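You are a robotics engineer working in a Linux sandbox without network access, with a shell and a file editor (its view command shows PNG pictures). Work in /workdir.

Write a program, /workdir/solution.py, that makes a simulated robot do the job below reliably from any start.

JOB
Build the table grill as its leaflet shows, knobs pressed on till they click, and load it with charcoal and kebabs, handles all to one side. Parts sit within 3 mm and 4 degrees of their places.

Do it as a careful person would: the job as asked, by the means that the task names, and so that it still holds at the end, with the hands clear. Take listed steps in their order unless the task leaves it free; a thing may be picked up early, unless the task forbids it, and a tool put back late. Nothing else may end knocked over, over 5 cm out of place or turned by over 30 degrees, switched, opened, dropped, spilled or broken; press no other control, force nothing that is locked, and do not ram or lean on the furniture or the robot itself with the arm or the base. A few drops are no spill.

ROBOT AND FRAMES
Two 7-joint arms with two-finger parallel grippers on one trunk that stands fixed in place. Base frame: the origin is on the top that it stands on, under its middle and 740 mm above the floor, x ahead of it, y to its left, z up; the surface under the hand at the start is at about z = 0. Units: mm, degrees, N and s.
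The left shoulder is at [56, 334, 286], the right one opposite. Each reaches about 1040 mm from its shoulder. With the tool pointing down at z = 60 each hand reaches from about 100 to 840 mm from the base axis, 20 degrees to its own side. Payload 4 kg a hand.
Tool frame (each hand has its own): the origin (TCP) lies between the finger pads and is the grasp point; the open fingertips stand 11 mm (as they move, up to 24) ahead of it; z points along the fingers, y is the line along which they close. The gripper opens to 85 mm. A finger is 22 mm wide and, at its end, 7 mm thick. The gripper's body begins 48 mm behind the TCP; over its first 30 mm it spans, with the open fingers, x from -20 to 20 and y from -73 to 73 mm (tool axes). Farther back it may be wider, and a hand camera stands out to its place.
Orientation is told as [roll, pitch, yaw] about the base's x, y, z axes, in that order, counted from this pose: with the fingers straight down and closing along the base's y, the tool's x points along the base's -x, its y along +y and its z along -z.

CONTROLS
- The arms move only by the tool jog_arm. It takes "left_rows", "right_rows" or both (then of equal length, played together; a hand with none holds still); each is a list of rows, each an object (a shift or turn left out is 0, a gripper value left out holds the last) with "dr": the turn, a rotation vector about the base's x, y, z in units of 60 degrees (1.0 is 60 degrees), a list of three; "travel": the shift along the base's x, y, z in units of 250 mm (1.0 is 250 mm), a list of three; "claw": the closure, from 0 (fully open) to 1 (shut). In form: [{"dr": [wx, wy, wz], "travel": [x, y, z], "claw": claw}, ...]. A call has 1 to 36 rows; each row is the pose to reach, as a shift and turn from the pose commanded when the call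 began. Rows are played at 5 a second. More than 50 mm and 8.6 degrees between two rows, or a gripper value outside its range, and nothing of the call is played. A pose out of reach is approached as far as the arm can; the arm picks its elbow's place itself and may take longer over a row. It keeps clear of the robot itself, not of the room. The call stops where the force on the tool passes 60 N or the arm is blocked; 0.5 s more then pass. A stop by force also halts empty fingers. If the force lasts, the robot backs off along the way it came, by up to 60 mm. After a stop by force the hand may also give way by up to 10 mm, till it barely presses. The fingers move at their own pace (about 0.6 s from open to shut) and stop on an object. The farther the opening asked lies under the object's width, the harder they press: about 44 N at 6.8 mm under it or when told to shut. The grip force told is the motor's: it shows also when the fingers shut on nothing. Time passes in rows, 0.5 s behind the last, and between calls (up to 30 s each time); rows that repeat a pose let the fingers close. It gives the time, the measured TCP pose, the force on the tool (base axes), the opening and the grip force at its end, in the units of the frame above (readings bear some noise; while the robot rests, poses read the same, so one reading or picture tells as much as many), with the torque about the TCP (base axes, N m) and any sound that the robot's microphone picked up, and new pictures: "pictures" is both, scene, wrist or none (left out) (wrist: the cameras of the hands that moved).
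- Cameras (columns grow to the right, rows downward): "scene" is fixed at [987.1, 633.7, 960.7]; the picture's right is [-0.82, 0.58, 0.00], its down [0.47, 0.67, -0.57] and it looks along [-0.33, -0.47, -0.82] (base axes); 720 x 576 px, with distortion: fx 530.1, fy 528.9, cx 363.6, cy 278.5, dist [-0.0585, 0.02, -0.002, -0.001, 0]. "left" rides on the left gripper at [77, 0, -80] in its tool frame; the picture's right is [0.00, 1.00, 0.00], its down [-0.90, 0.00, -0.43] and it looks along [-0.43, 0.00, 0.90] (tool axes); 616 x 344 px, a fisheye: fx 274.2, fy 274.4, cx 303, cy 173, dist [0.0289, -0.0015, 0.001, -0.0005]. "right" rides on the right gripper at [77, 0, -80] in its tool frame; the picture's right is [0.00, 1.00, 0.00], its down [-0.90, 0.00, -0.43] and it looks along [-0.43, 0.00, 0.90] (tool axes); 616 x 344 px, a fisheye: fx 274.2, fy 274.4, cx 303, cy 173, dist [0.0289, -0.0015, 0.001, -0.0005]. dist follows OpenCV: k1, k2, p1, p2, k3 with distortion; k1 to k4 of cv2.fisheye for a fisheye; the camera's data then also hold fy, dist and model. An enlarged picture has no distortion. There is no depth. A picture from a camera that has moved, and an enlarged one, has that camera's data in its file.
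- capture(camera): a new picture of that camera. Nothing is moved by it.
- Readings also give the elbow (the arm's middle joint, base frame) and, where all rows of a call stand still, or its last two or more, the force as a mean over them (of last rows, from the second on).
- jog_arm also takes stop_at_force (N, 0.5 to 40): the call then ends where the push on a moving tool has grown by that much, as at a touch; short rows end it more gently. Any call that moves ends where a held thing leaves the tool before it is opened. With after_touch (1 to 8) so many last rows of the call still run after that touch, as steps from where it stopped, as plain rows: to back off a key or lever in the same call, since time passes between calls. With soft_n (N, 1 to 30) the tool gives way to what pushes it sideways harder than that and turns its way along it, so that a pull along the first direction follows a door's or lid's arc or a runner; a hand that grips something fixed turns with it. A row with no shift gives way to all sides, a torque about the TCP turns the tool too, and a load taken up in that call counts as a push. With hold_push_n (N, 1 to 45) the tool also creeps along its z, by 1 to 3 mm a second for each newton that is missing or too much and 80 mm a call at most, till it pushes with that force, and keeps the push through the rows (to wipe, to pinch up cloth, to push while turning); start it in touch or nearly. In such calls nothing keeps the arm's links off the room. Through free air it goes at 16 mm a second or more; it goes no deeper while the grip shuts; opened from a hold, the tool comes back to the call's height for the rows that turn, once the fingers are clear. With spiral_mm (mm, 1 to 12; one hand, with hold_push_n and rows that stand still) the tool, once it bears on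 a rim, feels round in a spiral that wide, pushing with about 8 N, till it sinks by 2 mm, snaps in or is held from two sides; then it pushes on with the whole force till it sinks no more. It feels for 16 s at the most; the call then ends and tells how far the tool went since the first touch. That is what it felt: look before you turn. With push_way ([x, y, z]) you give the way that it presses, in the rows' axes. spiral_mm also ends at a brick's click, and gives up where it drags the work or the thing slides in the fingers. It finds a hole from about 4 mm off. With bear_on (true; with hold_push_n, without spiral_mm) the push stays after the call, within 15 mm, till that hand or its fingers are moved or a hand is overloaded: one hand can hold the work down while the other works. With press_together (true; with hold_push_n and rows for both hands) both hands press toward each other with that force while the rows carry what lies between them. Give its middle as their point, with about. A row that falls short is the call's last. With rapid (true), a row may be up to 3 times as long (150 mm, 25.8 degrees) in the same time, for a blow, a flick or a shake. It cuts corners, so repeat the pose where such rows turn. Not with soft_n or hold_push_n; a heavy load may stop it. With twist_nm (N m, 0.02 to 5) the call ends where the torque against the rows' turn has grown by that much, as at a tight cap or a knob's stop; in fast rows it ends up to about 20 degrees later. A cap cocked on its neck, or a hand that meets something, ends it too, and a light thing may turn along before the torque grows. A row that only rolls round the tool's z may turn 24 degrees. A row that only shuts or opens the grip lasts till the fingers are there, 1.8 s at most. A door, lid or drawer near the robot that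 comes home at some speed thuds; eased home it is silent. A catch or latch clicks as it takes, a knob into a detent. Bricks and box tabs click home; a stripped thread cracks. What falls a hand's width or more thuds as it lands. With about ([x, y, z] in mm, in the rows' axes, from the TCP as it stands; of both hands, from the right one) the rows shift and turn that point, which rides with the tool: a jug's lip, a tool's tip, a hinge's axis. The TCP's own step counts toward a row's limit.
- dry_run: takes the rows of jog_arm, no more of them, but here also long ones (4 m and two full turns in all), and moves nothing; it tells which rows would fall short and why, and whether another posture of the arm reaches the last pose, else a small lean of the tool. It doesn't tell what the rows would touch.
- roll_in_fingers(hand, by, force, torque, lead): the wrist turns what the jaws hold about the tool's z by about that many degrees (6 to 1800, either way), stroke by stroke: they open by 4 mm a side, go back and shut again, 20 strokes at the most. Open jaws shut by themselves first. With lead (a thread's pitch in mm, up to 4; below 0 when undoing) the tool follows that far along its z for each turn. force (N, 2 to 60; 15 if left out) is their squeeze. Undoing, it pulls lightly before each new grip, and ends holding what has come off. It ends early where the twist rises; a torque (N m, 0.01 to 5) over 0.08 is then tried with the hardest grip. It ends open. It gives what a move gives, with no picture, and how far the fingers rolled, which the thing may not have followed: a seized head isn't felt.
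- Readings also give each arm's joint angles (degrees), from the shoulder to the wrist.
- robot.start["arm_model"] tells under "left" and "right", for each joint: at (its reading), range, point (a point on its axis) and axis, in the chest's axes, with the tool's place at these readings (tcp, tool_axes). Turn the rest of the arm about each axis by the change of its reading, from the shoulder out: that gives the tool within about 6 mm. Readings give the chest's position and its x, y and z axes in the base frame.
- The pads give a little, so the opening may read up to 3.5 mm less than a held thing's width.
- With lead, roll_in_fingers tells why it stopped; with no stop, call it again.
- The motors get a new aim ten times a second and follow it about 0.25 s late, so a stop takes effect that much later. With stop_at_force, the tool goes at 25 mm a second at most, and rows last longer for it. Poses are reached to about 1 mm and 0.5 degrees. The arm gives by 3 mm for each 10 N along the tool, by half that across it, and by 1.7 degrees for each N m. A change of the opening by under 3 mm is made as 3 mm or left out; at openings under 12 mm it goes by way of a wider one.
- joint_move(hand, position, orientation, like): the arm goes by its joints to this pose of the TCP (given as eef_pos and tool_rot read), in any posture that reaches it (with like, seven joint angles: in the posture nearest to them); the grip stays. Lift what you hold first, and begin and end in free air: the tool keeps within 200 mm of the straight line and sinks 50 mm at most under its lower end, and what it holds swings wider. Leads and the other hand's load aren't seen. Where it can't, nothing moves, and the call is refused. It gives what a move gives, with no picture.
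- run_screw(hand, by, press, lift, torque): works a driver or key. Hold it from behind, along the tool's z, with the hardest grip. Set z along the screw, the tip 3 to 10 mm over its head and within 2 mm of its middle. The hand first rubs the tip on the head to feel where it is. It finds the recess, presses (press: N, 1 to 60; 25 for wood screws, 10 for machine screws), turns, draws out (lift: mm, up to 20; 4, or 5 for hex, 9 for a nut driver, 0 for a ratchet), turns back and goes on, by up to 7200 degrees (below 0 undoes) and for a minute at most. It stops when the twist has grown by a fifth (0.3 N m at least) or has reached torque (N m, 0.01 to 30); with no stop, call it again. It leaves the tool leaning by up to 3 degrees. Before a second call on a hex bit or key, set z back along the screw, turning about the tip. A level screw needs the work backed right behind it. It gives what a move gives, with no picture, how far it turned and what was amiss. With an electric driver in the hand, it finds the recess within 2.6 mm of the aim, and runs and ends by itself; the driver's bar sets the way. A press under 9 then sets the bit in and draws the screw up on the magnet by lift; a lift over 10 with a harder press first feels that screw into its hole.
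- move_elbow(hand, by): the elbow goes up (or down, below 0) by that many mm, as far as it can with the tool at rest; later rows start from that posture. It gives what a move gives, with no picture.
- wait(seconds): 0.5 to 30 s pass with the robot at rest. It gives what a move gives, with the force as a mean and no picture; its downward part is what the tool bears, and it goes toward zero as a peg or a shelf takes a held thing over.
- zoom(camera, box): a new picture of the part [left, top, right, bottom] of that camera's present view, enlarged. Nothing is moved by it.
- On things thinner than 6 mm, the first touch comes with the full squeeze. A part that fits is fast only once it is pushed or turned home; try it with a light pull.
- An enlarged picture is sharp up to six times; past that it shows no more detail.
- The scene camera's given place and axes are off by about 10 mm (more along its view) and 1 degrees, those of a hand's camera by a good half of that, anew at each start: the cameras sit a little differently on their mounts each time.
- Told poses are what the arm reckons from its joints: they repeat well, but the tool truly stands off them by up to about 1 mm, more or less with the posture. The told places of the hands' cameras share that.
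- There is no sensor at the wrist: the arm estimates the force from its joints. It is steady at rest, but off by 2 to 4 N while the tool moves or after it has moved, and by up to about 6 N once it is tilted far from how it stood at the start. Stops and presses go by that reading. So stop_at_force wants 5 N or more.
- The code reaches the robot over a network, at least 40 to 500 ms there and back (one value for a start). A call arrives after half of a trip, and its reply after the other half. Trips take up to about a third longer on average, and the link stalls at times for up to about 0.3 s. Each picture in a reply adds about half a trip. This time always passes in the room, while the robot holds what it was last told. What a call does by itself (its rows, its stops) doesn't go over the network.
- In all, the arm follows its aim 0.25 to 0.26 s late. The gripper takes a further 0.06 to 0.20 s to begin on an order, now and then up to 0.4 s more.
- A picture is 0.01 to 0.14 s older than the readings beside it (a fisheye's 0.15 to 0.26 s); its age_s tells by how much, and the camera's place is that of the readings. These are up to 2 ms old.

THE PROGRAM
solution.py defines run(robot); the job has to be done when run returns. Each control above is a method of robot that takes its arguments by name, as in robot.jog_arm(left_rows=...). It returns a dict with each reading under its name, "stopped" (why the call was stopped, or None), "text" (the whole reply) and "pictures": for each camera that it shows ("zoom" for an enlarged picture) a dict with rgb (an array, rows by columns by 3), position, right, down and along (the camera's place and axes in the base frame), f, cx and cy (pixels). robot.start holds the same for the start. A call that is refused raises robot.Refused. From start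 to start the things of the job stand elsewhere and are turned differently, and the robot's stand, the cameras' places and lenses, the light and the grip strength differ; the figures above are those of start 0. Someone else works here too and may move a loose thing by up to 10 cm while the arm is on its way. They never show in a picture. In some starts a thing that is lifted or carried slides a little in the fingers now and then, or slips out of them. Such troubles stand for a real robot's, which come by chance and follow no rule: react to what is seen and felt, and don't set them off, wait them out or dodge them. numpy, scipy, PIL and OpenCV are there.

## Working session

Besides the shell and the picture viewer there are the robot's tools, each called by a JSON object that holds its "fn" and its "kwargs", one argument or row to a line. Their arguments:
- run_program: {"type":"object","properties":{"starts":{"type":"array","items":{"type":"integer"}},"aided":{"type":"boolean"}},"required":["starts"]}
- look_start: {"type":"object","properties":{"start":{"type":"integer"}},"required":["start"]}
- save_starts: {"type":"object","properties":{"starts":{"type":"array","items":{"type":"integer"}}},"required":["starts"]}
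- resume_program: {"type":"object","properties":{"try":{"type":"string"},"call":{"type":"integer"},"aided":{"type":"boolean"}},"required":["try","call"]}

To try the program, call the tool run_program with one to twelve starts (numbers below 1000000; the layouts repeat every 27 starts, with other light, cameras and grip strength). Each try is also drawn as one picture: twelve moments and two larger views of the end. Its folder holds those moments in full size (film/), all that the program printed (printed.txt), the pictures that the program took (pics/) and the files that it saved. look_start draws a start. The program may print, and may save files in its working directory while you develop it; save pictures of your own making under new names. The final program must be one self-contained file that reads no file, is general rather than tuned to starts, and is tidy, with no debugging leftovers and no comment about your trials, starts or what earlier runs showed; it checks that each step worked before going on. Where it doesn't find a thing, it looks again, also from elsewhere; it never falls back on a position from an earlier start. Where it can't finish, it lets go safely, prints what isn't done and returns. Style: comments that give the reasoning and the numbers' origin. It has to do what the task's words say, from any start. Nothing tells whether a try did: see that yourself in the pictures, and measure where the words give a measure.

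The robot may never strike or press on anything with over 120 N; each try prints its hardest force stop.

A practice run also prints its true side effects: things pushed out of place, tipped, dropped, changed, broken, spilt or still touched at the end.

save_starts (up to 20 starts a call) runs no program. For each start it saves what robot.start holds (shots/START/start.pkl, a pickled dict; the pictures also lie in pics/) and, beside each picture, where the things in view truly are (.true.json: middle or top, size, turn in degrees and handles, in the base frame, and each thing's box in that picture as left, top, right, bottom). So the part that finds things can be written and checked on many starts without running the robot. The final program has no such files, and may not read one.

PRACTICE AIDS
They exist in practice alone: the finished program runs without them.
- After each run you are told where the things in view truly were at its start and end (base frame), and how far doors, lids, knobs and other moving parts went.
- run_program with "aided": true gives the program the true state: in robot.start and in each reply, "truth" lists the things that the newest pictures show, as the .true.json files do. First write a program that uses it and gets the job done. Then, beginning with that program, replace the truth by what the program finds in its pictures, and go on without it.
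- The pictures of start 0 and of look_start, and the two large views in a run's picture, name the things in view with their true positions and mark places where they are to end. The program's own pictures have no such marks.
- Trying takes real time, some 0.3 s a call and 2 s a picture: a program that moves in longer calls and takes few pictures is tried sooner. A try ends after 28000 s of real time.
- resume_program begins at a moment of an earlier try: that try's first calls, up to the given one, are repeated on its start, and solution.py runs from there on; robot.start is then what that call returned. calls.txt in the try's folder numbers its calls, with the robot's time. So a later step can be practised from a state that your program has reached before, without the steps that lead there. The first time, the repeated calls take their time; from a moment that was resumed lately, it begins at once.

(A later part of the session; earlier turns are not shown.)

{"fn": "run_program", "kwargs": {
  "starts": [74,75,76,77,78,79],
  "aided": true
}}

```text
start 74: the program ran to its end; ended at 1552 s after 665 calls; force stops 0; side effects: none; picture: runs/036_start74/film.png
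truly, at the start (base frame, mm): black grill frame middle [550.0, 80.0, 60.0], turned 90.0 degrees; steel ash pan middle [717.0, -277.0, 10.0], turned 88.0 degrees; iron coal grate middle [365.0, 427.0, 13.0], turned -166.0 degrees; long grill wall middle [526.0, -210.0, 55.0], turned 83.0 degrees; short grill wall middle [610.0, -221.0, 55.0], turned 83.0 degrees; long grill wall middle [485.0, -205.0, 55.0], turned 83.0 degrees; short grill wall middle [568.0, -215.0, 55.0], turned 83.0 degrees; charcoal briquette middle [802.0, -159.0, 14.0], turned -175.0 degrees; charcoal briquette middle [727.0, -87.0, 14.0], turned 46.0 degrees; charcoal briquette middle [783.0, 64.0, 14.0], turned -164.0 degrees; charcoal briquette middle [801.0, 221.0, 14.0], turned 104.0 degrees; charcoal briquette middle [472.0, 267.0, 14.0], turned -35.0 degrees; seekh kebab middle [667.0, 332.0, 16.0], turned 81.0 degrees; seekh kebab middle [676.0, 388.0, 16.0], turned 81.0 degrees; seekh kebab middle [685.0, 443.0, 16.0], turned 81.0 degrees; seekh kebab middle [693.0, 498.0, 16.0], turned 81.0 degrees
truly, at the end (base frame, mm): black grill frame middle [550.0, 80.0, 60.0], turned 90.0 degrees; steel ash pan middle [550.0, 80.0, 28.0], turned -90.0 degrees; iron coal grate middle [550.0, 81.0, 45.0], turned 90.0 degrees; long grill wall middle [486.0, 81.0, 63.0], turned -90.0 degrees; short grill wall middle [551.0, 206.0, 63.0], turned 0.0 degrees; long grill wall middle [615.0, 81.0, 63.0], turned 90.0 degrees; short grill wall middle [551.0, -44.0, 63.0], turned 180.0 degrees; charcoal briquette middle [550.0, 80.0, 56.0], turned -90.0 degrees; charcoal briquette middle [551.0, -4.0, 56.0], turned -90.0 degrees; charcoal briquette middle [550.0, 122.0, 56.0], turned 90.0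 degrees; charcoal briquette middle [551.0, 165.0, 56.0], turned -90.0 degrees; charcoal briquette middle [550.0, 39.0, 56.0], turned 90.0 degrees; seekh kebab middle [570.0, 155.0, 98.0], turned 90.0 degrees; seekh kebab middle [570.0, 105.0, 98.0], turned 89.0 degrees; seekh kebab middle [571.0, 6.0, 98.0], turned 90.0 degrees; seekh kebab middle [571.0, 56.0, 98.0], turned 90.0 degrees
Trouble: the right arm was stopped in row 8: INJECTED drop
Trouble: the left arm was stopped in row 3: INJECTED drop
Trouble: the left arm was stopped in row 3: INJECTED drop
Trouble: the right arm was stopped in row 6: INJECTED drop
Trouble: the left arm was stopped in row 4 (left hand): the held thing left the tool
Trouble: the left arm was stopped in row 7: INJECTED drop
Trouble: the left arm was stopped in row 3: INJECTED drop
The grill is built and loaded.
real 2021 s, cpu 232 s, 665 calls

start 75: the program ran to its end; ended at 1591 s after 592 calls; force stops 0; side effects: none; picture: runs/036_start75/film.png
truly, at the start (base frame, mm): black grill frame middle [542.0, 57.0, 60.0], turned 91.0 degrees; steel ash pan middle [671.0, -263.0, 10.0], turned 88.0 degrees; iron coal grate middle [344.0, 423.0, 13.0], turned -179.0 degrees; long grill wall middle [458.0, -248.0, 55.0], turned 87.0 degrees; short grill wall middle [542.0, -253.0, 55.0], turned 87.0 degrees; long grill wall middle [416.0, -246.0, 55.0], turned 87.0 degrees; short grill wall middle [500.0, -251.0, 55.0], turned 87.0 degrees; charcoal briquette middle [738.0, -81.0, 14.0], turned -14.0 degrees; charcoal briquette middle [787.0, 1.0, 14.0], turned 168.0 degrees; charcoal briquette middle [673.0, 208.0, 14.0], turned -31.0 degrees; charcoal briquette middle [717.0, -6.0, 14.0], turned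 169.0 degrees; charcoal briquette middle [766.0, 241.0, 14.0], turned 78.0 degrees; seekh kebab middle [687.0, 338.0, 16.0], turned 96.0 degrees; seekh kebab middle [681.0, 394.0, 16.0], turned 96.0 degrees; seekh kebab middle [675.0, 450.0, 16.0], turned 96.0 degrees; seekh kebab middle [669.0, 505.0, 16.0], turned 96.0 degrees
truly, at the end (base frame, mm): black grill frame middle [542.0, 57.0, 60.0], turned 91.0 degrees; steel ash pan middle [542.0, 56.0, 28.0], turned 91.0 degrees; iron coal grate middle [542.0, 56.0, 45.0], turned 91.0 degrees; long grill wall middle [607.0, 58.0, 63.0], turned 91.0 degrees; short grill wall middle [541.0, 181.0, 63.0], turned -179.0 degrees; long grill wall middle [477.0, 56.0, 63.0], turned -89.0 degrees; short grill wall middle [544.0, -69.0, 63.0], turned -179.0 degrees; charcoal briquette middle [738.0, -81.0, 14.0], turned -14.0 degrees; charcoal briquette middle [787.0, 1.0, 14.0], turned 168.0 degrees; charcoal briquette middle [673.0, 208.0, 14.0], turned -31.0 degrees; charcoal briquette middle [717.0, -6.0, 14.0], turned 169.0 degrees; charcoal briquette middle [766.0, 241.0, 14.0], turned 78.0 degrees; seekh kebab middle [687.0, 338.0, 16.0], turned 96.0 degrees; seekh kebab middle [681.0, 394.0, 16.0], turned 96.0 degrees; seekh kebab middle [675.0, 450.0, 16.0], turned 96.0 degrees; seekh kebab middle [669.0, 505.0, 16.0], turned 96.0 degrees
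Trouble: the right arm was stopped in row 5: INJECTED drop
Trouble: the left arm was stopped in row 3: INJECTED drop
Trouble: the right arm was stopped in row 7: INJECTED drop
Trouble: the right arm was stopped in row 4: INJECTED drop
Trouble: no hand can bring a knob to its place
Trouble: a knob isn't to be seen
Trouble: no hand can bring a knob to its place
Trouble: a knob isn't to be seen
Trouble: no hand can bring a knob to its place
Trouble: a knob isn't to be seen
Trouble: no hand can bring a knob to its place
Trouble: a knob isn't to be seen
Trouble: a knob isn't to be seen
Not done: 1 x knob, 5 x briquette, 4 x kebab
real 1902 s, cpu 199 s, 592 calls

start 76: the program ran to its end; ended at 1409 s after 557 calls; force stops 0; side effects: sigri knob on the floor; picture: runs/036_start76/film.png
truly, at the start (base frame, mm): black grill frame middle [587.0, 97.0, 60.0], turned 91.0 degrees; steel ash pan middle [780.0, -248.0, 10.0], turned 81.0 degrees; iron coal grate middle [425.0, 404.0, 13.0], turned 178.0 degrees; long grill wall middle [548.0, -254.0, 55.0], turned 62.0 degrees; short grill wall middle [622.0, -293.0, 55.0], turned 62.0 degrees; long grill wall middle [511.0, -234.0, 55.0], turned 62.0 degrees; short grill wall middle [585.0, -273.0, 55.0], turned 62.0 degrees; charcoal briquette middle [576.0, -94.0, 14.0], turned -82.0 degrees; charcoal briquette middle [816.0, -14.0, 14.0], turned 121.0 degrees; charcoal briquette middle [840.0, 61.0, 14.0], turned 110.0 degrees; charcoal briquette middle [746.0, 222.0, 14.0], turned 133.0 degrees; charcoal briquette middle [735.0, 42.0, 14.0], turned 39.0 degrees; seekh kebab middle [755.0, 309.0, 16.0], turned 88.0 degrees; seekh kebab middle [757.0, 365.0, 16.0], turned 88.0 degrees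; seekh kebab middle [758.0, 421.0, 16.0], turned 88.0 degrees; seekh kebab middle [760.0, 477.0, 16.0], turned 88.0 degrees
truly, at the end (base frame, mm): black grill frame middle [587.0, 97.0, 60.0], turned 91.0 degrees; steel ash pan middle [587.0, 97.0, 28.0], turned 91.0 degrees; iron coal grate middle [588.0, 97.0, 45.0], turned -89.0 degrees; long grill wall middle [522.0, 96.0, 63.0], turned 91.0 degrees; short grill wall middle [590.0, -27.0, 63.0], turned -179.0 degrees; long grill wall middle [651.0, 99.0, 63.0], turned 91.0 degrees; short grill wall middle [585.0, 222.0, 63.0], turned -179.0 degrees; charcoal briquette middle [576.0, -94.0, 14.0], turned -82.0 degrees; charcoal briquette middle [816.0, -14.0, 14.0], turned 121.0 degrees; charcoal briquette middle [840.0, 61.0, 14.0], turned 110.0 degrees; charcoal briquette middle [746.0, 222.0, 14.0], turned 133.0 degrees; charcoal briquette middle [735.0, 42.0, 14.0], turned 39.0 degrees; seekh kebab middle [755.0, 309.0, 16.0], turned 88.0 degrees; seekh kebab middle [757.0, 365.0, 16.0], turned 88.0 degrees; seekh kebab middle [758.0, 421.0, 16.0], turned 88.0 degrees; seekh kebab middle [760.0, 477.0, 16.0], turned 88.0 degrees
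Trouble: the right arm was stopped in row 3: INJECTED drop
Trouble: the left arm was stopped in row 4: INJECTED drop
Trouble: the left arm was stopped in row 4 (left hand): the held thing left the tool
Trouble: the right arm was stopped in row 8: INJECTED drop
Trouble: the right arm was stopped in row 5: INJECTED drop
Trouble: a knob isn't to be seen
Trouble: a knob isn't to be seen
Trouble: a knob isn't to be seen
Trouble: a knob isn't to be seen
Trouble: a knob isn't to be seen
Trouble: a knob isn't to be seen
Trouble: a knob isn't to be seen
Trouble: a knob isn't to be seen
Trouble: a knob isn't to be seen
Not done: 1 x knob, 5 x briquette, 4 x kebab
real 1674 s, cpu 178 s, 557 calls

start 77: the program ran to its end; ended at 1592 s after 659 calls; force stops 0; side effects: none; picture: runs/036_start77/film.png
truly, at the start (base frame, mm): black grill frame middle [508.0, 102.0, 60.0], turned -180.0 degrees; steel ash pan middle [765.0, -236.0, 10.0], turned 96.0 degrees; iron coal grate middle [435.0, 457.0, 13.0], turned 50.0 degrees; long grill wall middle [485.0, -214.0, 55.0], turned 63.0 degrees; short grill wall middle [560.0, -253.0, 55.0], turned 63.0 degrees; long grill wall middle [448.0, -195.0, 55.0], turned 63.0 degrees; short grill wall middle [522.0, -233.0, 55.0], turned 63.0 degrees; charcoal briquette middle [798.0, 201.0, 14.0], turned 91.0 degrees; charcoal briquette middle [653.0, -46.0, 14.0], turned -9.0 degrees; charcoal briquette middle [707.0, 75.0, 14.0], turned -75.0 degrees; charcoal briquette middle [793.0, -60.0, 14.0], turned 3.0 degrees; charcoal briquette middle [692.0, 205.0, 14.0], turned 153.0 degrees; seekh kebab middle [709.0, 326.0, 16.0], turned 93.0 degrees; seekh kebab middle [706.0, 381.0, 16.0], turned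 93.0 degrees; seekh kebab middle [703.0, 437.0, 16.0], turned 93.0 degrees; seekh kebab middle [699.0, 493.0, 16.0], turned 93.0 degrees
truly, at the end (base frame, mm): black grill frame middle [508.0, 102.0, 60.0], turned -180.0 degrees; steel ash pan middle [509.0, 102.0, 28.0], turned 0.0 degrees; iron coal grate middle [508.0, 103.0, 45.0], turned 0.0 degrees; long grill wall middle [508.0, 168.0, 63.0], turned 0.0 degrees; short grill wall middle [634.0, 102.0, 63.0], turned -90.0 degrees; long grill wall middle [508.0, 38.0, 63.0], turned 0.0 degrees; short grill wall middle [384.0, 102.0, 63.0], turned 90.0 degrees; charcoal briquette middle [593.0, 102.0, 56.0], turned 0.0 degrees; charcoal briquette middle [468.0, 103.0, 56.0], turned 1.0 degrees; charcoal briquette middle [509.0, 102.0, 56.0], turned 1.0 degrees; charcoal briquette middle [550.0, 102.0, 56.0], turned 0.0 degrees; charcoal briquette middle [425.0, 102.0, 56.0], turned -180.0 degrees; seekh kebab middle [533.0, 121.0, 98.0], turned -180.0 degrees; seekh kebab middle [434.0, 123.0, 98.0], turned -180.0 degrees; seekh kebab middle [583.0, 122.0, 98.0], turned -179.0 degrees; seekh kebab middle [484.0, 123.0, 98.0], turned -180.0 degrees
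Trouble: a pan isn't where it was
Trouble: the right arm was stopped in row 8: INJECTED drop
Trouble: the left arm was stopped in row 3: INJECTED drop
Trouble: the left arm was stopped in row 5: INJECTED drop
Trouble: the left arm was stopped in row 8: INJECTED drop
Trouble: the left arm was stopped in row 4: INJECTED drop
Trouble: the left arm was stopped in row 4: INJECTED drop
The grill is built and loaded.
real 2048 s, cpu 273 s, 659 calls

start 78: the program ran to its end; ended at 3019 s after 1148 calls; force stops 0; side effects: none; picture: runs/036_start78/film.png
truly, at the start (base frame, mm): black grill frame middle [457.0, 104.0, 60.0], turned -94.0 degrees; steel ash pan middle [769.0, -213.0, 10.0], turned 92.0 degrees; iron coal grate middle [449.0, 429.0, 13.0], turned 107.0 degrees; long grill wall middle [578.0, -257.0, 55.0], turned 101.0 degrees; short grill wall middle [661.0, -242.0, 55.0], turned 101.0 degrees; long grill wall middle [537.0, -265.0, 55.0], turned 101.0 degrees; short grill wall middle [620.0, -250.0, 55.0], turned 101.0 degrees; charcoal briquette middle [660.0, -83.0, 14.0], turned -120.0 degrees; charcoal briquette middle [755.0, -44.0, 14.0], turned 105.0 degrees; charcoal briquette middle [688.0, 97.0, 14.0], turned 82.0 degrees; charcoal briquette middle [777.0, 43.0, 14.0], turned 90.0 degrees; charcoal briquette middle [703.0, 188.0, 14.0], turned 98.0 degrees; seekh kebab middle [684.0, 316.0, 16.0], turned 86.0 degrees; seekh kebab middle [688.0, 372.0, 16.0], turned 86.0 degrees; seekh kebab middle [692.0, 428.0, 16.0], turned 86.0 degrees; seekh kebab middle [696.0, 484.0, 16.0], turned 86.0 degrees
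truly, at the end (base frame, mm): black grill frame middle [457.0, 104.0, 60.0], turned -94.0 degrees; steel ash pan middle [458.0, 104.0, 28.0], turned -94.0 degrees; iron coal grate middle [458.0, 104.0, 45.0], turned -94.0 degrees; long grill wall middle [522.0, 100.0, 63.0], turned -94.0 degrees; short grill wall middle [465.0, 229.0, 63.0], turned 176.0 degrees; long grill wall middle [393.0, 109.0, 63.0], turned -94.0 degrees; short grill wall middle [449.0, -20.0, 63.0], turned 176.0 degrees; charcoal briquette middle [464.0, 188.0, 56.0], turned -94.0 degrees; charcoal briquette middle [460.0, 147.0, 56.0], turned 86.0 degrees; charcoal briquette middle [453.0, 20.0, 56.0], turned 87.0 degrees; charcoal briquette middle [457.0, 105.0, 56.0], turned 86.0 degrees; charcoal briquette middle [567.0, 177.0, 27.0], turned 102.0 degrees; seekh kebab middle [684.0, 316.0, 16.0], turned 86.0 degrees; seekh kebab middle [688.0, 372.0, 16.0], turned 86.0 degrees; seekh kebab middle [692.0, 428.0, 16.0], turned 86.0 degrees; seekh kebab middle [696.0, 484.0, 16.0], turned 86.0 degrees
Trouble: the right arm was stopped in row 4: INJECTED drop
Trouble: the left arm was stopped in row 3: INJECTED drop
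Trouble: the right arm was stopped in row 4 (right hand): the held thing left the tool
Trouble: a short wall isn't where it was
Trouble: a short wall isn't where it was
Trouble: the right arm was stopped in row 7: INJECTED drop
Trouble: the left arm was stopped in row 3: INJECTED drop
Trouble: the fingers missed a knob
Trouble: the left arm was stopped in row 8: INJECTED drop
Trouble: a briquette isn't to be seen
Trouble: a briquette isn't to be seen
Trouble: a briquette isn't to be seen
Trouble: a briquette isn't to be seen
Trouble: the fingers missed a briquette
Trouble: no hand can bring a briquette to its place
Trouble: no hand can bring a briquette to its place
Trouble: a briquette isn't to be seen
Trouble: no hand can bring a briquette to its place
Trouble: a briquette isn't to be seen
Not done: 1 x briquette, 4 x kebab
real 3548 s, cpu 473 s, 1148 calls

start 79: the program ran to its end; ended at 1545 s after 678 calls; force stops 0; side effects: none; picture: runs/036_start79/film.png
truly, at the start (base frame, mm): black grill frame middle [539.0, 91.0, 60.0], turned 92.0 degrees; steel ash pan middle [762.0, -241.0, 10.0], turned 90.0 degrees; iron coal grate middle [471.0, 378.0, 13.0], turned 92.0 degrees; long grill wall middle [580.0, -201.0, 55.0], turned 91.0 degrees; short grill wall middle [664.0, -200.0, 55.0], turned 91.0 degrees; long grill wall middle [538.0, -202.0, 55.0], turned 91.0 degrees; short grill wall middle [622.0, -200.0, 55.0], turned 91.0 degrees; charcoal briquette middle [785.0, -7.0, 14.0], turned -169.0 degrees; charcoal briquette middle [693.0, 16.0, 14.0], turned -100.0 degrees; charcoal briquette middle [672.0, 111.0, 14.0], turned -168.0 degrees; charcoal briquette middle [755.0, 130.0, 14.0], turned -39.0 degrees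; charcoal briquette middle [801.0, 227.0, 14.0], turned 95.0 degrees; seekh kebab middle [709.0, 330.0, 16.0], turned 96.0 degrees; seekh kebab middle [703.0, 386.0, 16.0], turned 96.0 degrees; seekh kebab middle [697.0, 442.0, 16.0], turned 96.0 degrees; seekh kebab middle [690.0, 497.0, 16.0], turned 96.0 degrees
truly, at the end (base frame, mm): black grill frame middle [539.0, 91.0, 60.0], turned 92.0 degrees; steel ash pan middle [539.0, 92.0, 28.0], turned 92.0 degrees; iron coal grate middle [539.0, 93.0, 45.0], turned 92.0 degrees; long grill wall middle [603.0, 94.0, 63.0], turned 92.0 degrees; short grill wall middle [543.0, -33.0, 63.0], turned 2.0 degrees; long grill wall middle [474.0, 89.0, 63.0], turned -88.0 degrees; short grill wall middle [535.0, 217.0, 63.0], turned 2.0 degrees; charcoal briquette middle [539.0, 92.0, 56.0], turned -88.0 degrees; charcoal briquette middle [535.0, 175.0, 56.0], turned 92.0 degrees; charcoal briquette middle [542.0, 7.0, 56.0], turned 92.0 degrees; charcoal briquette middle [540.0, 49.0, 56.0], turned -88.0 degrees; charcoal briquette middle [537.0, 132.0, 56.0], turned -88.0 degrees; seekh kebab middle [559.0, 68.0, 98.0], turned 92.0 degrees; seekh kebab middle [555.0, 166.0, 98.0], turned 92.0 degrees; seekh kebab middle [561.0, 17.0, 98.0], turned 92.0 degrees; seekh kebab middle [557.0, 117.0, 98.0], turned -178.0 degrees
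Trouble: the right arm was stopped in row 8: INJECTED drop
Trouble: the left arm was stopped in row 4: INJECTED drop
Trouble: a short wall isn't where it was
Trouble: the left arm was stopped in row 5: INJECTED drop
Trouble: the right arm was stopped in row 2: INJECTED drop
Trouble: a briquette isn't where it was
Trouble: the left arm was stopped in row 2: INJECTED drop
Trouble: the left arm was stopped in row 7: INJECTED drop
The grill is built and loaded.
real 2052 s, cpu 265 s, 678 calls
```

```bash
cd /workdir && cat ev.sh lg.sh last.py && grep -n "kebab" runs/036_start79/dev.log | tail -30 | cut -c1-220; tail -30 runs/036_start79/dev.log | cut -c1-260
```

```text
#!/bin/bash
# ev.sh RUN FROM TO: the events of a run
awk -v a=${2:-0} -v b=${3:-9999} '$1>=a && $1<=b' runs/$1/dev.log | grep "PICK\|TROUBLE\|inspect\|down at\|is_there False\|LOST" | sed 's/ (.* hand): the held thing.*//; s/  */ /g; s/merits.*//; s/ cpu.*//; s/TROUBLE in /T:/' | cut -c1-${4:-140}
#!/bin/bash
# lg.sh RUN FROM TO : compact log
awk -v a=$2 -v b=$3 '$1>=a && $1<=b' runs/$1/dev.log | grep -v "picked;\|play . {}\|find [lskbgp]" | sed 's/stop=stopped in row/STOP/; s/ (.* hand): the force on the tool changed by as mu.*  err/ err/; s/  */ /g' | cut -c1-${4:-190}
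# last.py RUN[:call]... : the last wide scene zoom of each run, tiled
import sys,pickle,cv2,numpy as np
out=[]
for a in sys.argv[1:]:
    run,_,upto=a.partition(':');best=None
    with open(f'runs/{run}/trace.pkl','rb') as h:
        for n in range(int(upto or 99999)+1):
            try: name,kw,r=pickle.load(h)
            except Exception: break
            if name=='zoom' and kw['camera']=='scene' and kw['box'][2]-kw['box'][0]>400: best=r['pictures']['zoom']['rgb']
    im=cv2.imdecode(best,1)[:,:,::-1];h,w=im.shape[:2];im=(255*(im/np.percentile(im,99)).clip(0,1)**.8).astype(np.uint8)
    out.append(cv2.resize(im[int(h*.12):int(h*.92),int(w*.08):int(w*.85)],(600,560)))
out+=[0*out[0]]*(len(out)%2 if len(out)>1 else 0)
cv2.imwrite('view/v.png',np.vstack([np.hstack(out[i:i+2]) for i in range(0,len(out),2)]))
9: 52 suggest kebab 0 0.75[689.5 327.8 6.5] 0.74[683.3 383.3 6.4] 0.72[677.0 439.0 6.4] 0.72[670.7 494.5 6.5] 0.56[689.4 327.8 -173.5]
316:567 PICK kebab left [683.3 383.3 4.0 | 6.4 0.0] lean 12 / 12 w 14 cpu 242
323:573       ~ seekh kebab [556.0 168.0 152.0 92.0 0.0]
325:576       ~ seekh kebab [555.0 166.0 146.0 92.0 1.0]
326:577       ~ seekh kebab [556.0 166.0 99.0 92.0 1.0]
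329:581 PICK kebab left [677.0 439.0 4.0 | 6.4 0.0] lean 12 / 12 w 14 cpu 244
336:587       ~ seekh kebab [561.0 17.0 151.0 92.0 0.0]
338:590       ~ seekh kebab [562.0 17.0 147.0 92.0 1.0]
339:591       ~ seekh kebab [562.0 17.0 99.0 91.0 1.0]
342:595 PICK kebab left [689.5 327.8 4.0 | 6.5 0.0] lean 12 / 12 w 14 cpu 246
349:601       ~ seekh kebab [560.0 67.0 153.0 92.0 1.0]
351:604       ~ seekh kebab [560.0 68.0 147.0 92.0 1.0]
352:605       ~ seekh kebab [559.0 68.0 99.0 92.0 1.0]
355:609 PICK kebab left [670.7 494.5 4.0 | 6.5 0.0] lean 12 / 12 w 14 cpu 248
362:615       ~ seekh kebab [683.0 373.0 16.0 -91.0 90.0]
363:616       ~ seekh kebab [683.0 373.0 16.0 82.0 90.0]
367:637 suggest kebab 0 0.74[662.4 372.9 -1.1] 0.55[662.7 372.9 179.1]
368:637 suggest kebab 20 
369:637 suggest kebab 50 
370:637 suggest kebab 95 
371:647 inspect True kebab [662.4 372.9 4.0 | -1.1 0.0] -> [662.3 373.4 5.7 | -1.4 0.0] 0.94/180 0.97/179 0.96/180 across 0.92 tone 0.89 merit 491 clear True cpu 259
372:647 PICK kebab left [662.3 373.4 5.7 | -1.4 0.0] lean 6 / 6 w 14 cpu 259
376:653       ~ seekh kebab [683.0 373.0 16.0 90.0 90.0]
380:654       ~ seekh kebab [557.0 117.0 151.0 131.0 90.0]
382:657       ~ seekh kebab [557.0 117.0 147.0 -125.0 91.0]
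383:658       ~ seekh kebab [557.0 117.0 99.0 -132.0 91.0]
385:659       ~ seekh kebab [557.0 117.0 98.0 -178.0 90.0]
614    to [25.0 0.0 86.0 | -90.0 0.0]
615       ~ seekh kebab [683.0 373.0 16.0 -91.0 90.0]
616       ~ seekh kebab [683.0 373.0 16.0 82.0 90.0]
616    play l {} stop=stopped in row 7: INJECTED drop  err [79.6 230.6 23.8] F [-0.8 1.3 -2.3] M [0.7 -3.2 0.1] gap 7.5 G 0
616 TROUBLE in drive the left arm was stopped in row 7: INJECTED drop 1.00/82 1.00
637 frame again [-0.0 -0.0 0.0 -0.0 -0.0 0.0] 0.86
637 suggest kebab 0 0.74[662.4 372.9 -1.1] 0.55[662.7 372.9 179.1]
637 suggest kebab 20 
637 suggest kebab 50 
637 suggest kebab 95 
647 inspect True kebab [662.4 372.9 4.0 | -1.1 0.0] -> [662.3 373.4 5.7 | -1.4 0.0] 0.94/180 0.97/179 0.96/180 across 0.92 tone 0.89 merit 491 clear True cpu 259
647 PICK kebab left [662.3 373.4 5.7 | -1.4 0.0] lean 6 / 6 w 14 cpu 259
650    locate 1.0 [-0.2 -0.5 0.3] 0.99/148 across 0.97
651    play l [9.0]   err [0.2 0.3 -0.2] F [-1.2 1.6 -1.6] M [-3.0 -3.1 -1.3] gap 32.5 G 0
652    locate 0.6 [-0.5 0.1 -0.0] 0.97/88 across 0.96
653       ~ seekh kebab [683.0 373.0 16.0 90.0 90.0]
653    play l {}   err [-0.3 0.3 0.1] F [-1.2 1.6 -1.8] M [-3.1 -3.4 -1.3] gap 13.3 G 16
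653    picked; moved [-0.7 -0.4 0.0 0.0 -0.0 0.3] 0.97/88
653    to [25.0 0.0 86.0 | -90.0 0.0]
654       ~ seekh kebab [557.0 117.0 151.0 131.0 90.0]
656    measure in hand [0.4 -0.2 0.1 0.6 0.5 -0.4] F [-1.9 0.2 -2.3] frame [-0.1 0.3 0.4 0.0] 0.90/67 1.00/82 0.98/45 0.96/133 0.89/281 1.00/44 1.00/76 1.00/34 
657       ~ seekh kebab [557.0 117.0 147.0 -125.0 91.0]
658       ~ seekh kebab [557.0 117.0 99.0 -132.0 91.0]
658    play l [9.0]   err [-0.1 0.2 1.5] F [-1.5 0.0 0.5] M [0.4 -3.0 0.3] gap 13.3 G 15
659       ~ seekh kebab [557.0 117.0 98.0 -178.0 90.0]
662    measure SEATED [-0.7 -0.4 0.7 0.1 0.0 -0.0] TRUE [0.4 0.6 0.0] (meas [-0.4 0.7 0.7]) tilt 90 frame [-0.5 -0.2 -0.4 -0.0] 0.94/154 1.00/83 1.00/54 1.00/4 0.99/175 0.89/274 1.00/42 0.99/89 1.00/34 
675    measure REVIEW [0.6 0.7 1.6 0.1 0.4 -0.1] TRUE [1.3 0.3 0.0] (meas [0.7 -0.6 1.5]) tilt 0 frame [0.4 -0.3 -0.1 0.0] 0.98/176 0.92/324 0.79/91 0.98/91 1.00/33 1.00/35 0.99/175 0.87/333 0.98/93 0.99/92 1.00/34 1.00/35 
675    measure REVIEW [0.2 -0.9 1.5 0.2 0.4 -0.1] TRUE [-0.6 0.9 0.0] (meas [-1.0 -0.3 1.3]) tilt 0 frame [0.0 -0.0 -0.1 0.0] 0.98/180 0.92/324 0.81/91 0.97/91 1.00/33 1.00/35 0.99/178 0.87/333 0.98/93 0.99/92 1.00/34 1.00/35 
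675    measure REVIEW [0.5 0.0 1.7 -0.1 0.5 -0.6] TRUE [0.3 0.1 0.0] (meas [-0.2 -0.6 1.5]) tilt 0 frame [-0.0 -0.0 0.0 0.0] 0.98/175 0.92/324 0.81/91 0.97/91 1.00/33 1.00/35 0.97/173 0.86/332 0.99/93 0.99/92 1.00/34 1.00/35 
675    measure REVIEW [-0.4 -0.2 1.6 0.2 0.4 -0.2] TRUE [0.4 0.6 0.0] (meas [-0.3 0.3 1.5]) tilt 90 frame [0.0 0.0 0.0 0.0] 0.99/179 0.92/324 0.80/91 0.97/90 1.00/33 1.00/35 0.99/176 0.87/333 0.98/93 0.99/92 1.00/34 1.00/35 
```

View /workdir/runs/036_start79/film.png

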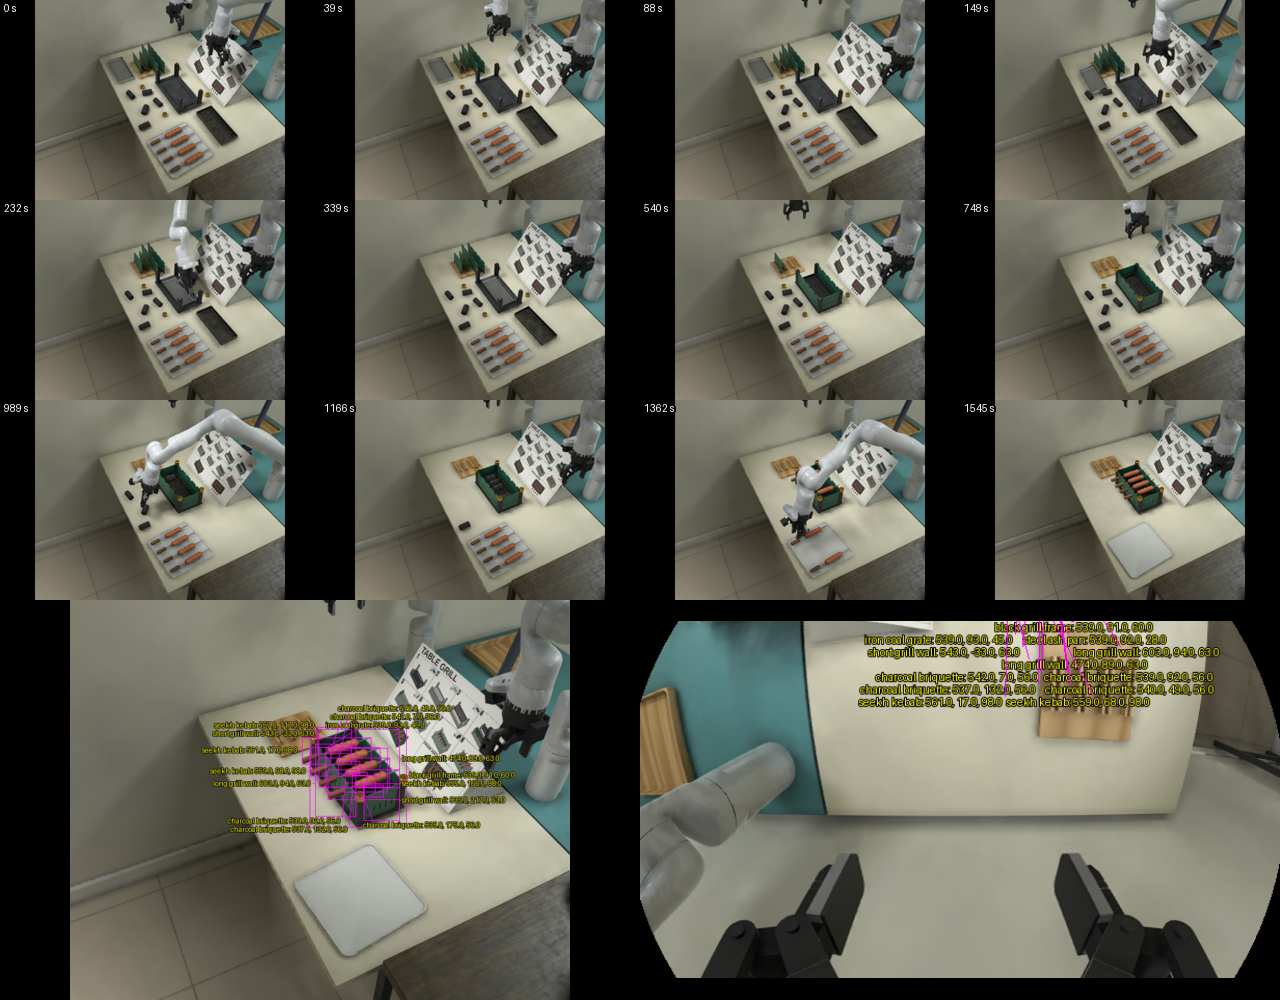

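```bash
cd /workdir && ./ev.sh 036_start75 250 600 200 | tail -32; echo; ./ev.sh 036_start78 620 1150 200 | tail -50; python last.py 036_start75 036_start78
```

```text
301 inspect True knob [561.6 -25.1 45.0 | 60.0 0.0] -> [554.9 -28.3 54.4 | -122.0 90.5] 1.00/38 1.00/42 1.00/38 across 1.00 tone 0.89 merit 200 clear True
301 PICK knob right [554.9 -28.3 54.4 | -45.0 90.5] lean 18 / 90 w 18
306 down at [616.9 -311.2 12.5 | 92.5 90.0]
310 PICK knob left [429.5 242.6 0.0 | -90.0 0.0] lean 6 / 6 w 25
328 PICK knob right [425.9 151.7 0.0 | 180.0 0.0] lean 18 / 18 w 25
346 PICK knob right [807.5 -131.0 0.0 | 180.0 0.0] lean 18 / 18 w 25
363 PICK knob right [616.9 -311.2 12.5 | 92.5 90.0] lean 36 / 54 w 25
372 T:drive the right arm was stopped in row 4: INJECTED drop 1.00/38 1.00
394 inspect False knob [751.9 -437.5 0.0 | 0.0 0.0] -> [751.9 -437.5 0.0 | 0.0 0.0] across 1.00 tone 1.00 merit 0 clear True
397 inspect True knob [751.0 -421.3 20.0 | 0.0 0.0] -> [754.5 -425.8 22.5 | 161.2 78.7] 0.69/42 across 0.63 tone 1.00 merit 32 clear True
397 T:advance no hand can bring a knob to its place 0.98/42 0.69
419 inspect False knob [752.3 -437.0 0.0 | 0.0 0.0] -> [752.3 -437.0 0.0 | 0.0 0.0] across 1.00 tone 0.99 merit 0 clear True
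419 T:advance a knob isn't to be seen 1.00
440 inspect False knob [753.4 -439.4 0.0 | 0.0 0.0] -> [753.4 -439.4 0.0 | 0.0 0.0] across 1.00 tone 0.91 merit 0 clear True
446 inspect False knob [765.3 -403.9 20.0 | 0.0 0.0] -> [761.6 -414.9 30.4 | -162.5 83.6] 0.22/41 0.38/39 across 0.39 tone 0.88 merit -35 clear True
449 inspect True knob [757.8 -416.3 0.0 | 90.0 0.0] -> [757.6 -432.9 11.7 | 152.1 75.8] 1.00/42 across 0.77 tone 1.00 merit 49 clear True
449 T:advance no hand can bring a knob to its place 0.57/42 0.47
471 inspect False knob [752.6 -436.8 0.0 | 90.0 0.0] -> [752.6 -436.8 0.0 | 90.0 0.0] across 1.00 tone 0.99 merit 0 clear True
471 T:advance a knob isn't to be seen 1.00
492 inspect False knob [752.1 -438.0 0.0 | 0.0 0.0] -> [752.1 -438.0 0.0 | 0.0 0.0] across 1.00 tone 1.00 merit 0 clear True
495 inspect True knob [752.2 -421.2 20.0 | 0.0 0.0] -> [754.9 -426.5 22.0 | 161.0 78.7] 0.71/42 across 0.66 tone 1.00 merit 34 clear True
495 T:advance no hand can bring a knob to its place 0.90/42 0.64
517 inspect False knob [752.0 -435.8 0.0 | 0.0 0.0] -> [752.0 -435.8 0.0 | 0.0 0.0] across 1.00 tone 1.00 merit 0 clear True
517 T:advance a knob isn't to be seen 1.00
538 inspect False knob [753.4 -439.5 0.0 | 0.0 0.0] -> [753.4 -439.5 0.0 | 0.0 0.0] across 1.00 tone 0.92 merit 0 clear True
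544 inspect False knob [765.1 -404.1 20.0 | 0.0 0.0] -> [761.7 -415.6 31.6 | 179.9 88.4] 0.26/42 0.54/39 across 0.47 tone 0.51 merit -16 clear True
547 inspect True knob [757.8 -416.4 0.0 | 90.0 0.0] -> [757.2 -431.8 12.9 | 171.1 76.8] 0.95/42 across 0.79 tone 1.00 merit 43 clear True
547 T:advance no hand can bring a knob to its place 0.36/42 0.27
569 inspect False knob [751.3 -435.0 0.0 | 0.0 0.0] -> [751.3 -435.0 0.0 | 0.0 0.0] across 1.00 tone 0.99 merit 0 clear True
569 T:advance a knob isn't to be seen 1.00
590 inspect False knob [751.9 -437.1 0.0 | 0.0 0.0] -> [751.9 -437.1 0.0 | 0.0 0.0] across 1.00 tone 1.00 merit 0 clear True
590 T:advance a knob isn't to be seen 1.00

626 PICK briquette right [755.3 -43.7 0.0 | -165.0 0.0] lean 18 / 18 w 33
631 down at [663.3 -73.6 0.0 | 118.8 0.0]
635 PICK briquette right [663.3 -73.6 0.0 | 118.8 0.0] lean 0 / 0 w 54
649 PICK briquette right [776.5 43.3 0.0 | -179.4 0.0] lean 30 / 30 w 33
654 down at [663.3 -73.6 0.0 | 118.8 0.0]
658 PICK briquette right [663.3 -73.6 0.0 | 118.8 0.0] lean 0 / 0 w 54
672 T:advance a briquette isn't to be seen 0.99/86 0.98/53 0.98/57 1.00/57 0.97/35 0.69/86 0.85/302 0.99/94 1.00/54 1.00/33 1.00/18 0.92
703 inspect False briquette [470.2 102.1 70.0 | -5.2 0.0] -> [456.0 104.6 43.3 | -4.0 0.8] 0.99/76 0.97/67 0.76/58 across 0.78 tone 0.00 merit 353 clear False
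713 inspect True briquette [443.0 56.1 45.0 | 3.6 0.0] -> [444.0 62.2 37.6 | -3.7 3.8] 0.68/62 0.63/62 0.73/84 across 0.51 tone 0.74 merit 218 clear False
723 inspect True briquette [474.7 18.9 70.0 | -4.9 0.0] -> [470.1 18.5 42.3 | -3.6 73.6] 0.91/11 0.91/32 1.00/40 across 0.85 tone 0.69 merit 105 clear False
723 T:advance a briquette isn't to be seen 0.00/0 0.07/27 0.00/9 0.52
756 inspect True briquette [446.7 54.0 45.0 | -4.5 0.0] -> [435.7 52.2 29.7 | -3.5 4.7] 0.81/77 0.76/51 0.63/49 across 0.42 tone 0.72 merit 180 clear False
765 inspect True briquette [478.5 62.2 45.0 | -3.0 0.0] -> [456.5 64.0 25.7 | -3.6 11.7] 0.84/45 0.56/59 0.71/41 across 0.41 tone 0.73 merit 209 clear False
775 inspect True briquette [446.7 64.3 45.0 | -3.3 0.0] -> [443.4 58.6 38.1 | -3.6 5.9] 0.91/85 0.58/89 0.53/62 across 0.48 tone 0.72 merit 158 clear False
775 T:advance a briquette isn't to be seen 0.78/69 0.48/85 0.65/54 0.52
806 inspect False briquette [474.7 34.5 70.0 | -5.9 0.0] -> [453.0 32.2 50.3 | -3.6 60.2] 1.00/51 0.95/58 0.99/102 across 0.95 tone 0.00 merit 401 clear False
815 inspect True briquette [476.3 64.6 45.0 | -0.3 0.0] -> [454.7 64.7 26.1 | -3.6 12.1] 0.86/44 0.73/49 0.62/39 across 0.44 tone 0.74 merit 210 clear False
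826 inspect False briquette [477.7 81.0 70.0 | -2.3 0.0] -> [454.3 84.4 44.7 | -4.0 7.0] 0.60/47 0.74/47 0.62/68 across 0.36 tone 0.98 merit 153 clear False
826 T:advance a briquette isn't to be seen 0.44/71 0.60/58 0.59/63 0.33
856 inspect True briquette [356.3 3.5 20.0 | 83.1 0.0] -> [314.1 -23.6 34.0 | 81.2 36.0] 0.93/44 0.75/44 0.71/34 across 0.82 tone 0.45 merit 151 clear True
866 inspect True briquette [469.1 60.1 45.0 | -2.8 0.0] -> [443.4 50.8 58.8 | -3.2 19.0] 0.69/86 0.77/84 0.72/90 across 0.49 tone 0.71 merit 198 clear True
875 PICK briquette left [445.4 53.1 59.2 | -3.2 18.7] lean 7 / 12 w 54
881 T:pick the fingers missed a briquette 0.76/102 0.55
913 inspect True briquette [446.7 63.5 45.0 | -8.4 0.0] -> [458.3 63.4 29.3 | -3.6 13.2] 0.80/51 0.78/49 0.85/47 across 0.50 tone 0.99 merit 240 clear False
923 inspect False briquette [468.1 99.5 70.0 | -7.4 0.0] -> [457.6 104.3 43.4 | -3.9 0.3] 0.76/102 0.95/64 0.75/64 across 0.78 tone 0.00 merit 342 clear False
934 inspect True briquette [477.5 62.1 70.0 | -5.0 0.0] -> [437.0 58.9 48.2 | -3.8 24.4] 0.82/67 0.58/79 0.83/84 across 0.38 tone 0.59 merit 213 clear True
943 T:advance no hand can bring a briquette to its place 0.70/64 0.76/395 0.97/95 0.99/138 1.00/35 1.00/35 0.65/100 0.89/340 0.99/97 0.99/100 1.00/32 1.00/35 0.85
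973 inspect False briquette [374.4 217.0 0.0 | 90.0 0.0] -> [357.7 197.7 12.5 | 85.9 57.7] 0.56/102 0.49/102 0.53/102 across 0.21 tone 0.77 merit -68 clear True
982 inspect True briquette [476.4 61.0 45.0 | -3.3 0.0] -> [458.9 67.1 46.4 | -3.4 22.2] 0.68/102 0.70/102 0.61/80 across 0.36 tone 0.86 merit 146 clear True
991 T:advance no hand can bring a briquette to its place 0.72/100 0.88/331 0.96/92 0.98/96 0.77/35 0.97/34 0.91/96 0.90/344 0.99/97 0.99/100 1.00/32 1.00/35 0.84
1022 inspect False briquette [472.9 41.8 70.0 | -1.5 0.0] -> [451.7 19.9 43.6 | -3.7 1.7] 0.99/84 0.81/78 0.96/77 across 0.88 tone 0.00 merit 411 clear False
1033 inspect True briquette [475.9 64.2 45.0 | -4.6 0.0] -> [462.9 53.1 36.5 | -3.9 14.3] 0.83/76 0.80/87 0.69/74 across 0.39 tone 0.80 merit 185 clear False
1043 inspect False briquette [474.0 55.0 45.0 | -5.3 0.0] -> [457.1 65.0 44.2 | -4.1 9.0] 0.53/75 0.82/102 0.43/76 across 0.37 tone 0.85 merit 107 clear True
1043 T:advance a briquette isn't to be seen 0.53/75 0.82/102 0.43/76 0.37
1073 inspect False briquette [367.2 191.0 70.0 | 3.4 0.0] -> [358.6 203.9 47.6 | -3.8 23.1] 0.37/102 0.41/101 0.58/102 across 0.67 tone 0.52 merit -85 clear True
1083 inspect True briquette [441.6 54.2 45.0 | -3.3 0.0] -> [441.9 74.2 43.6 | -3.9 17.0] 0.72/74 0.87/82 0.59/99 across 0.45 tone 0.84 merit 231 clear True
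1092 T:advance no hand can bring a briquette to its place 0.84/95 0.94/271 1.00/92 0.83/92 1.00/34 1.00/34 0.69/62 0.90/343 0.98/96 0.98/100 1.00/32 1.00/35 0.85
1123 inspect True briquette [469.9 54.6 45.0 | -2.8 0.0] -> [435.0 68.2 40.4 | -3.1 17.4] 0.78/60 0.83/71 0.62/40 across 0.51 tone 0.56 merit 192 clear False
1135 inspect False briquette [759.2 602.1 0.0 | 0.5 0.0] -> [740.0 602.7 -9.3 | -0.0 10.7] 0.30/102 0.09/102 0.28/102 across 0.15 tone 0.97 merit -301 clear False
1144 inspect False briquette [782.3 605.2 20.0 | 1.3 0.0] -> [780.8 604.8 33.5 | -11.2 20.3] 0.45/94 0.10/102 0.06/102 across 0.29 tone 0.99 merit -213 clear True
1144 T:advance a briquette isn't to be seen 0.45/94 0.10/102 0.08/102 0.28
```

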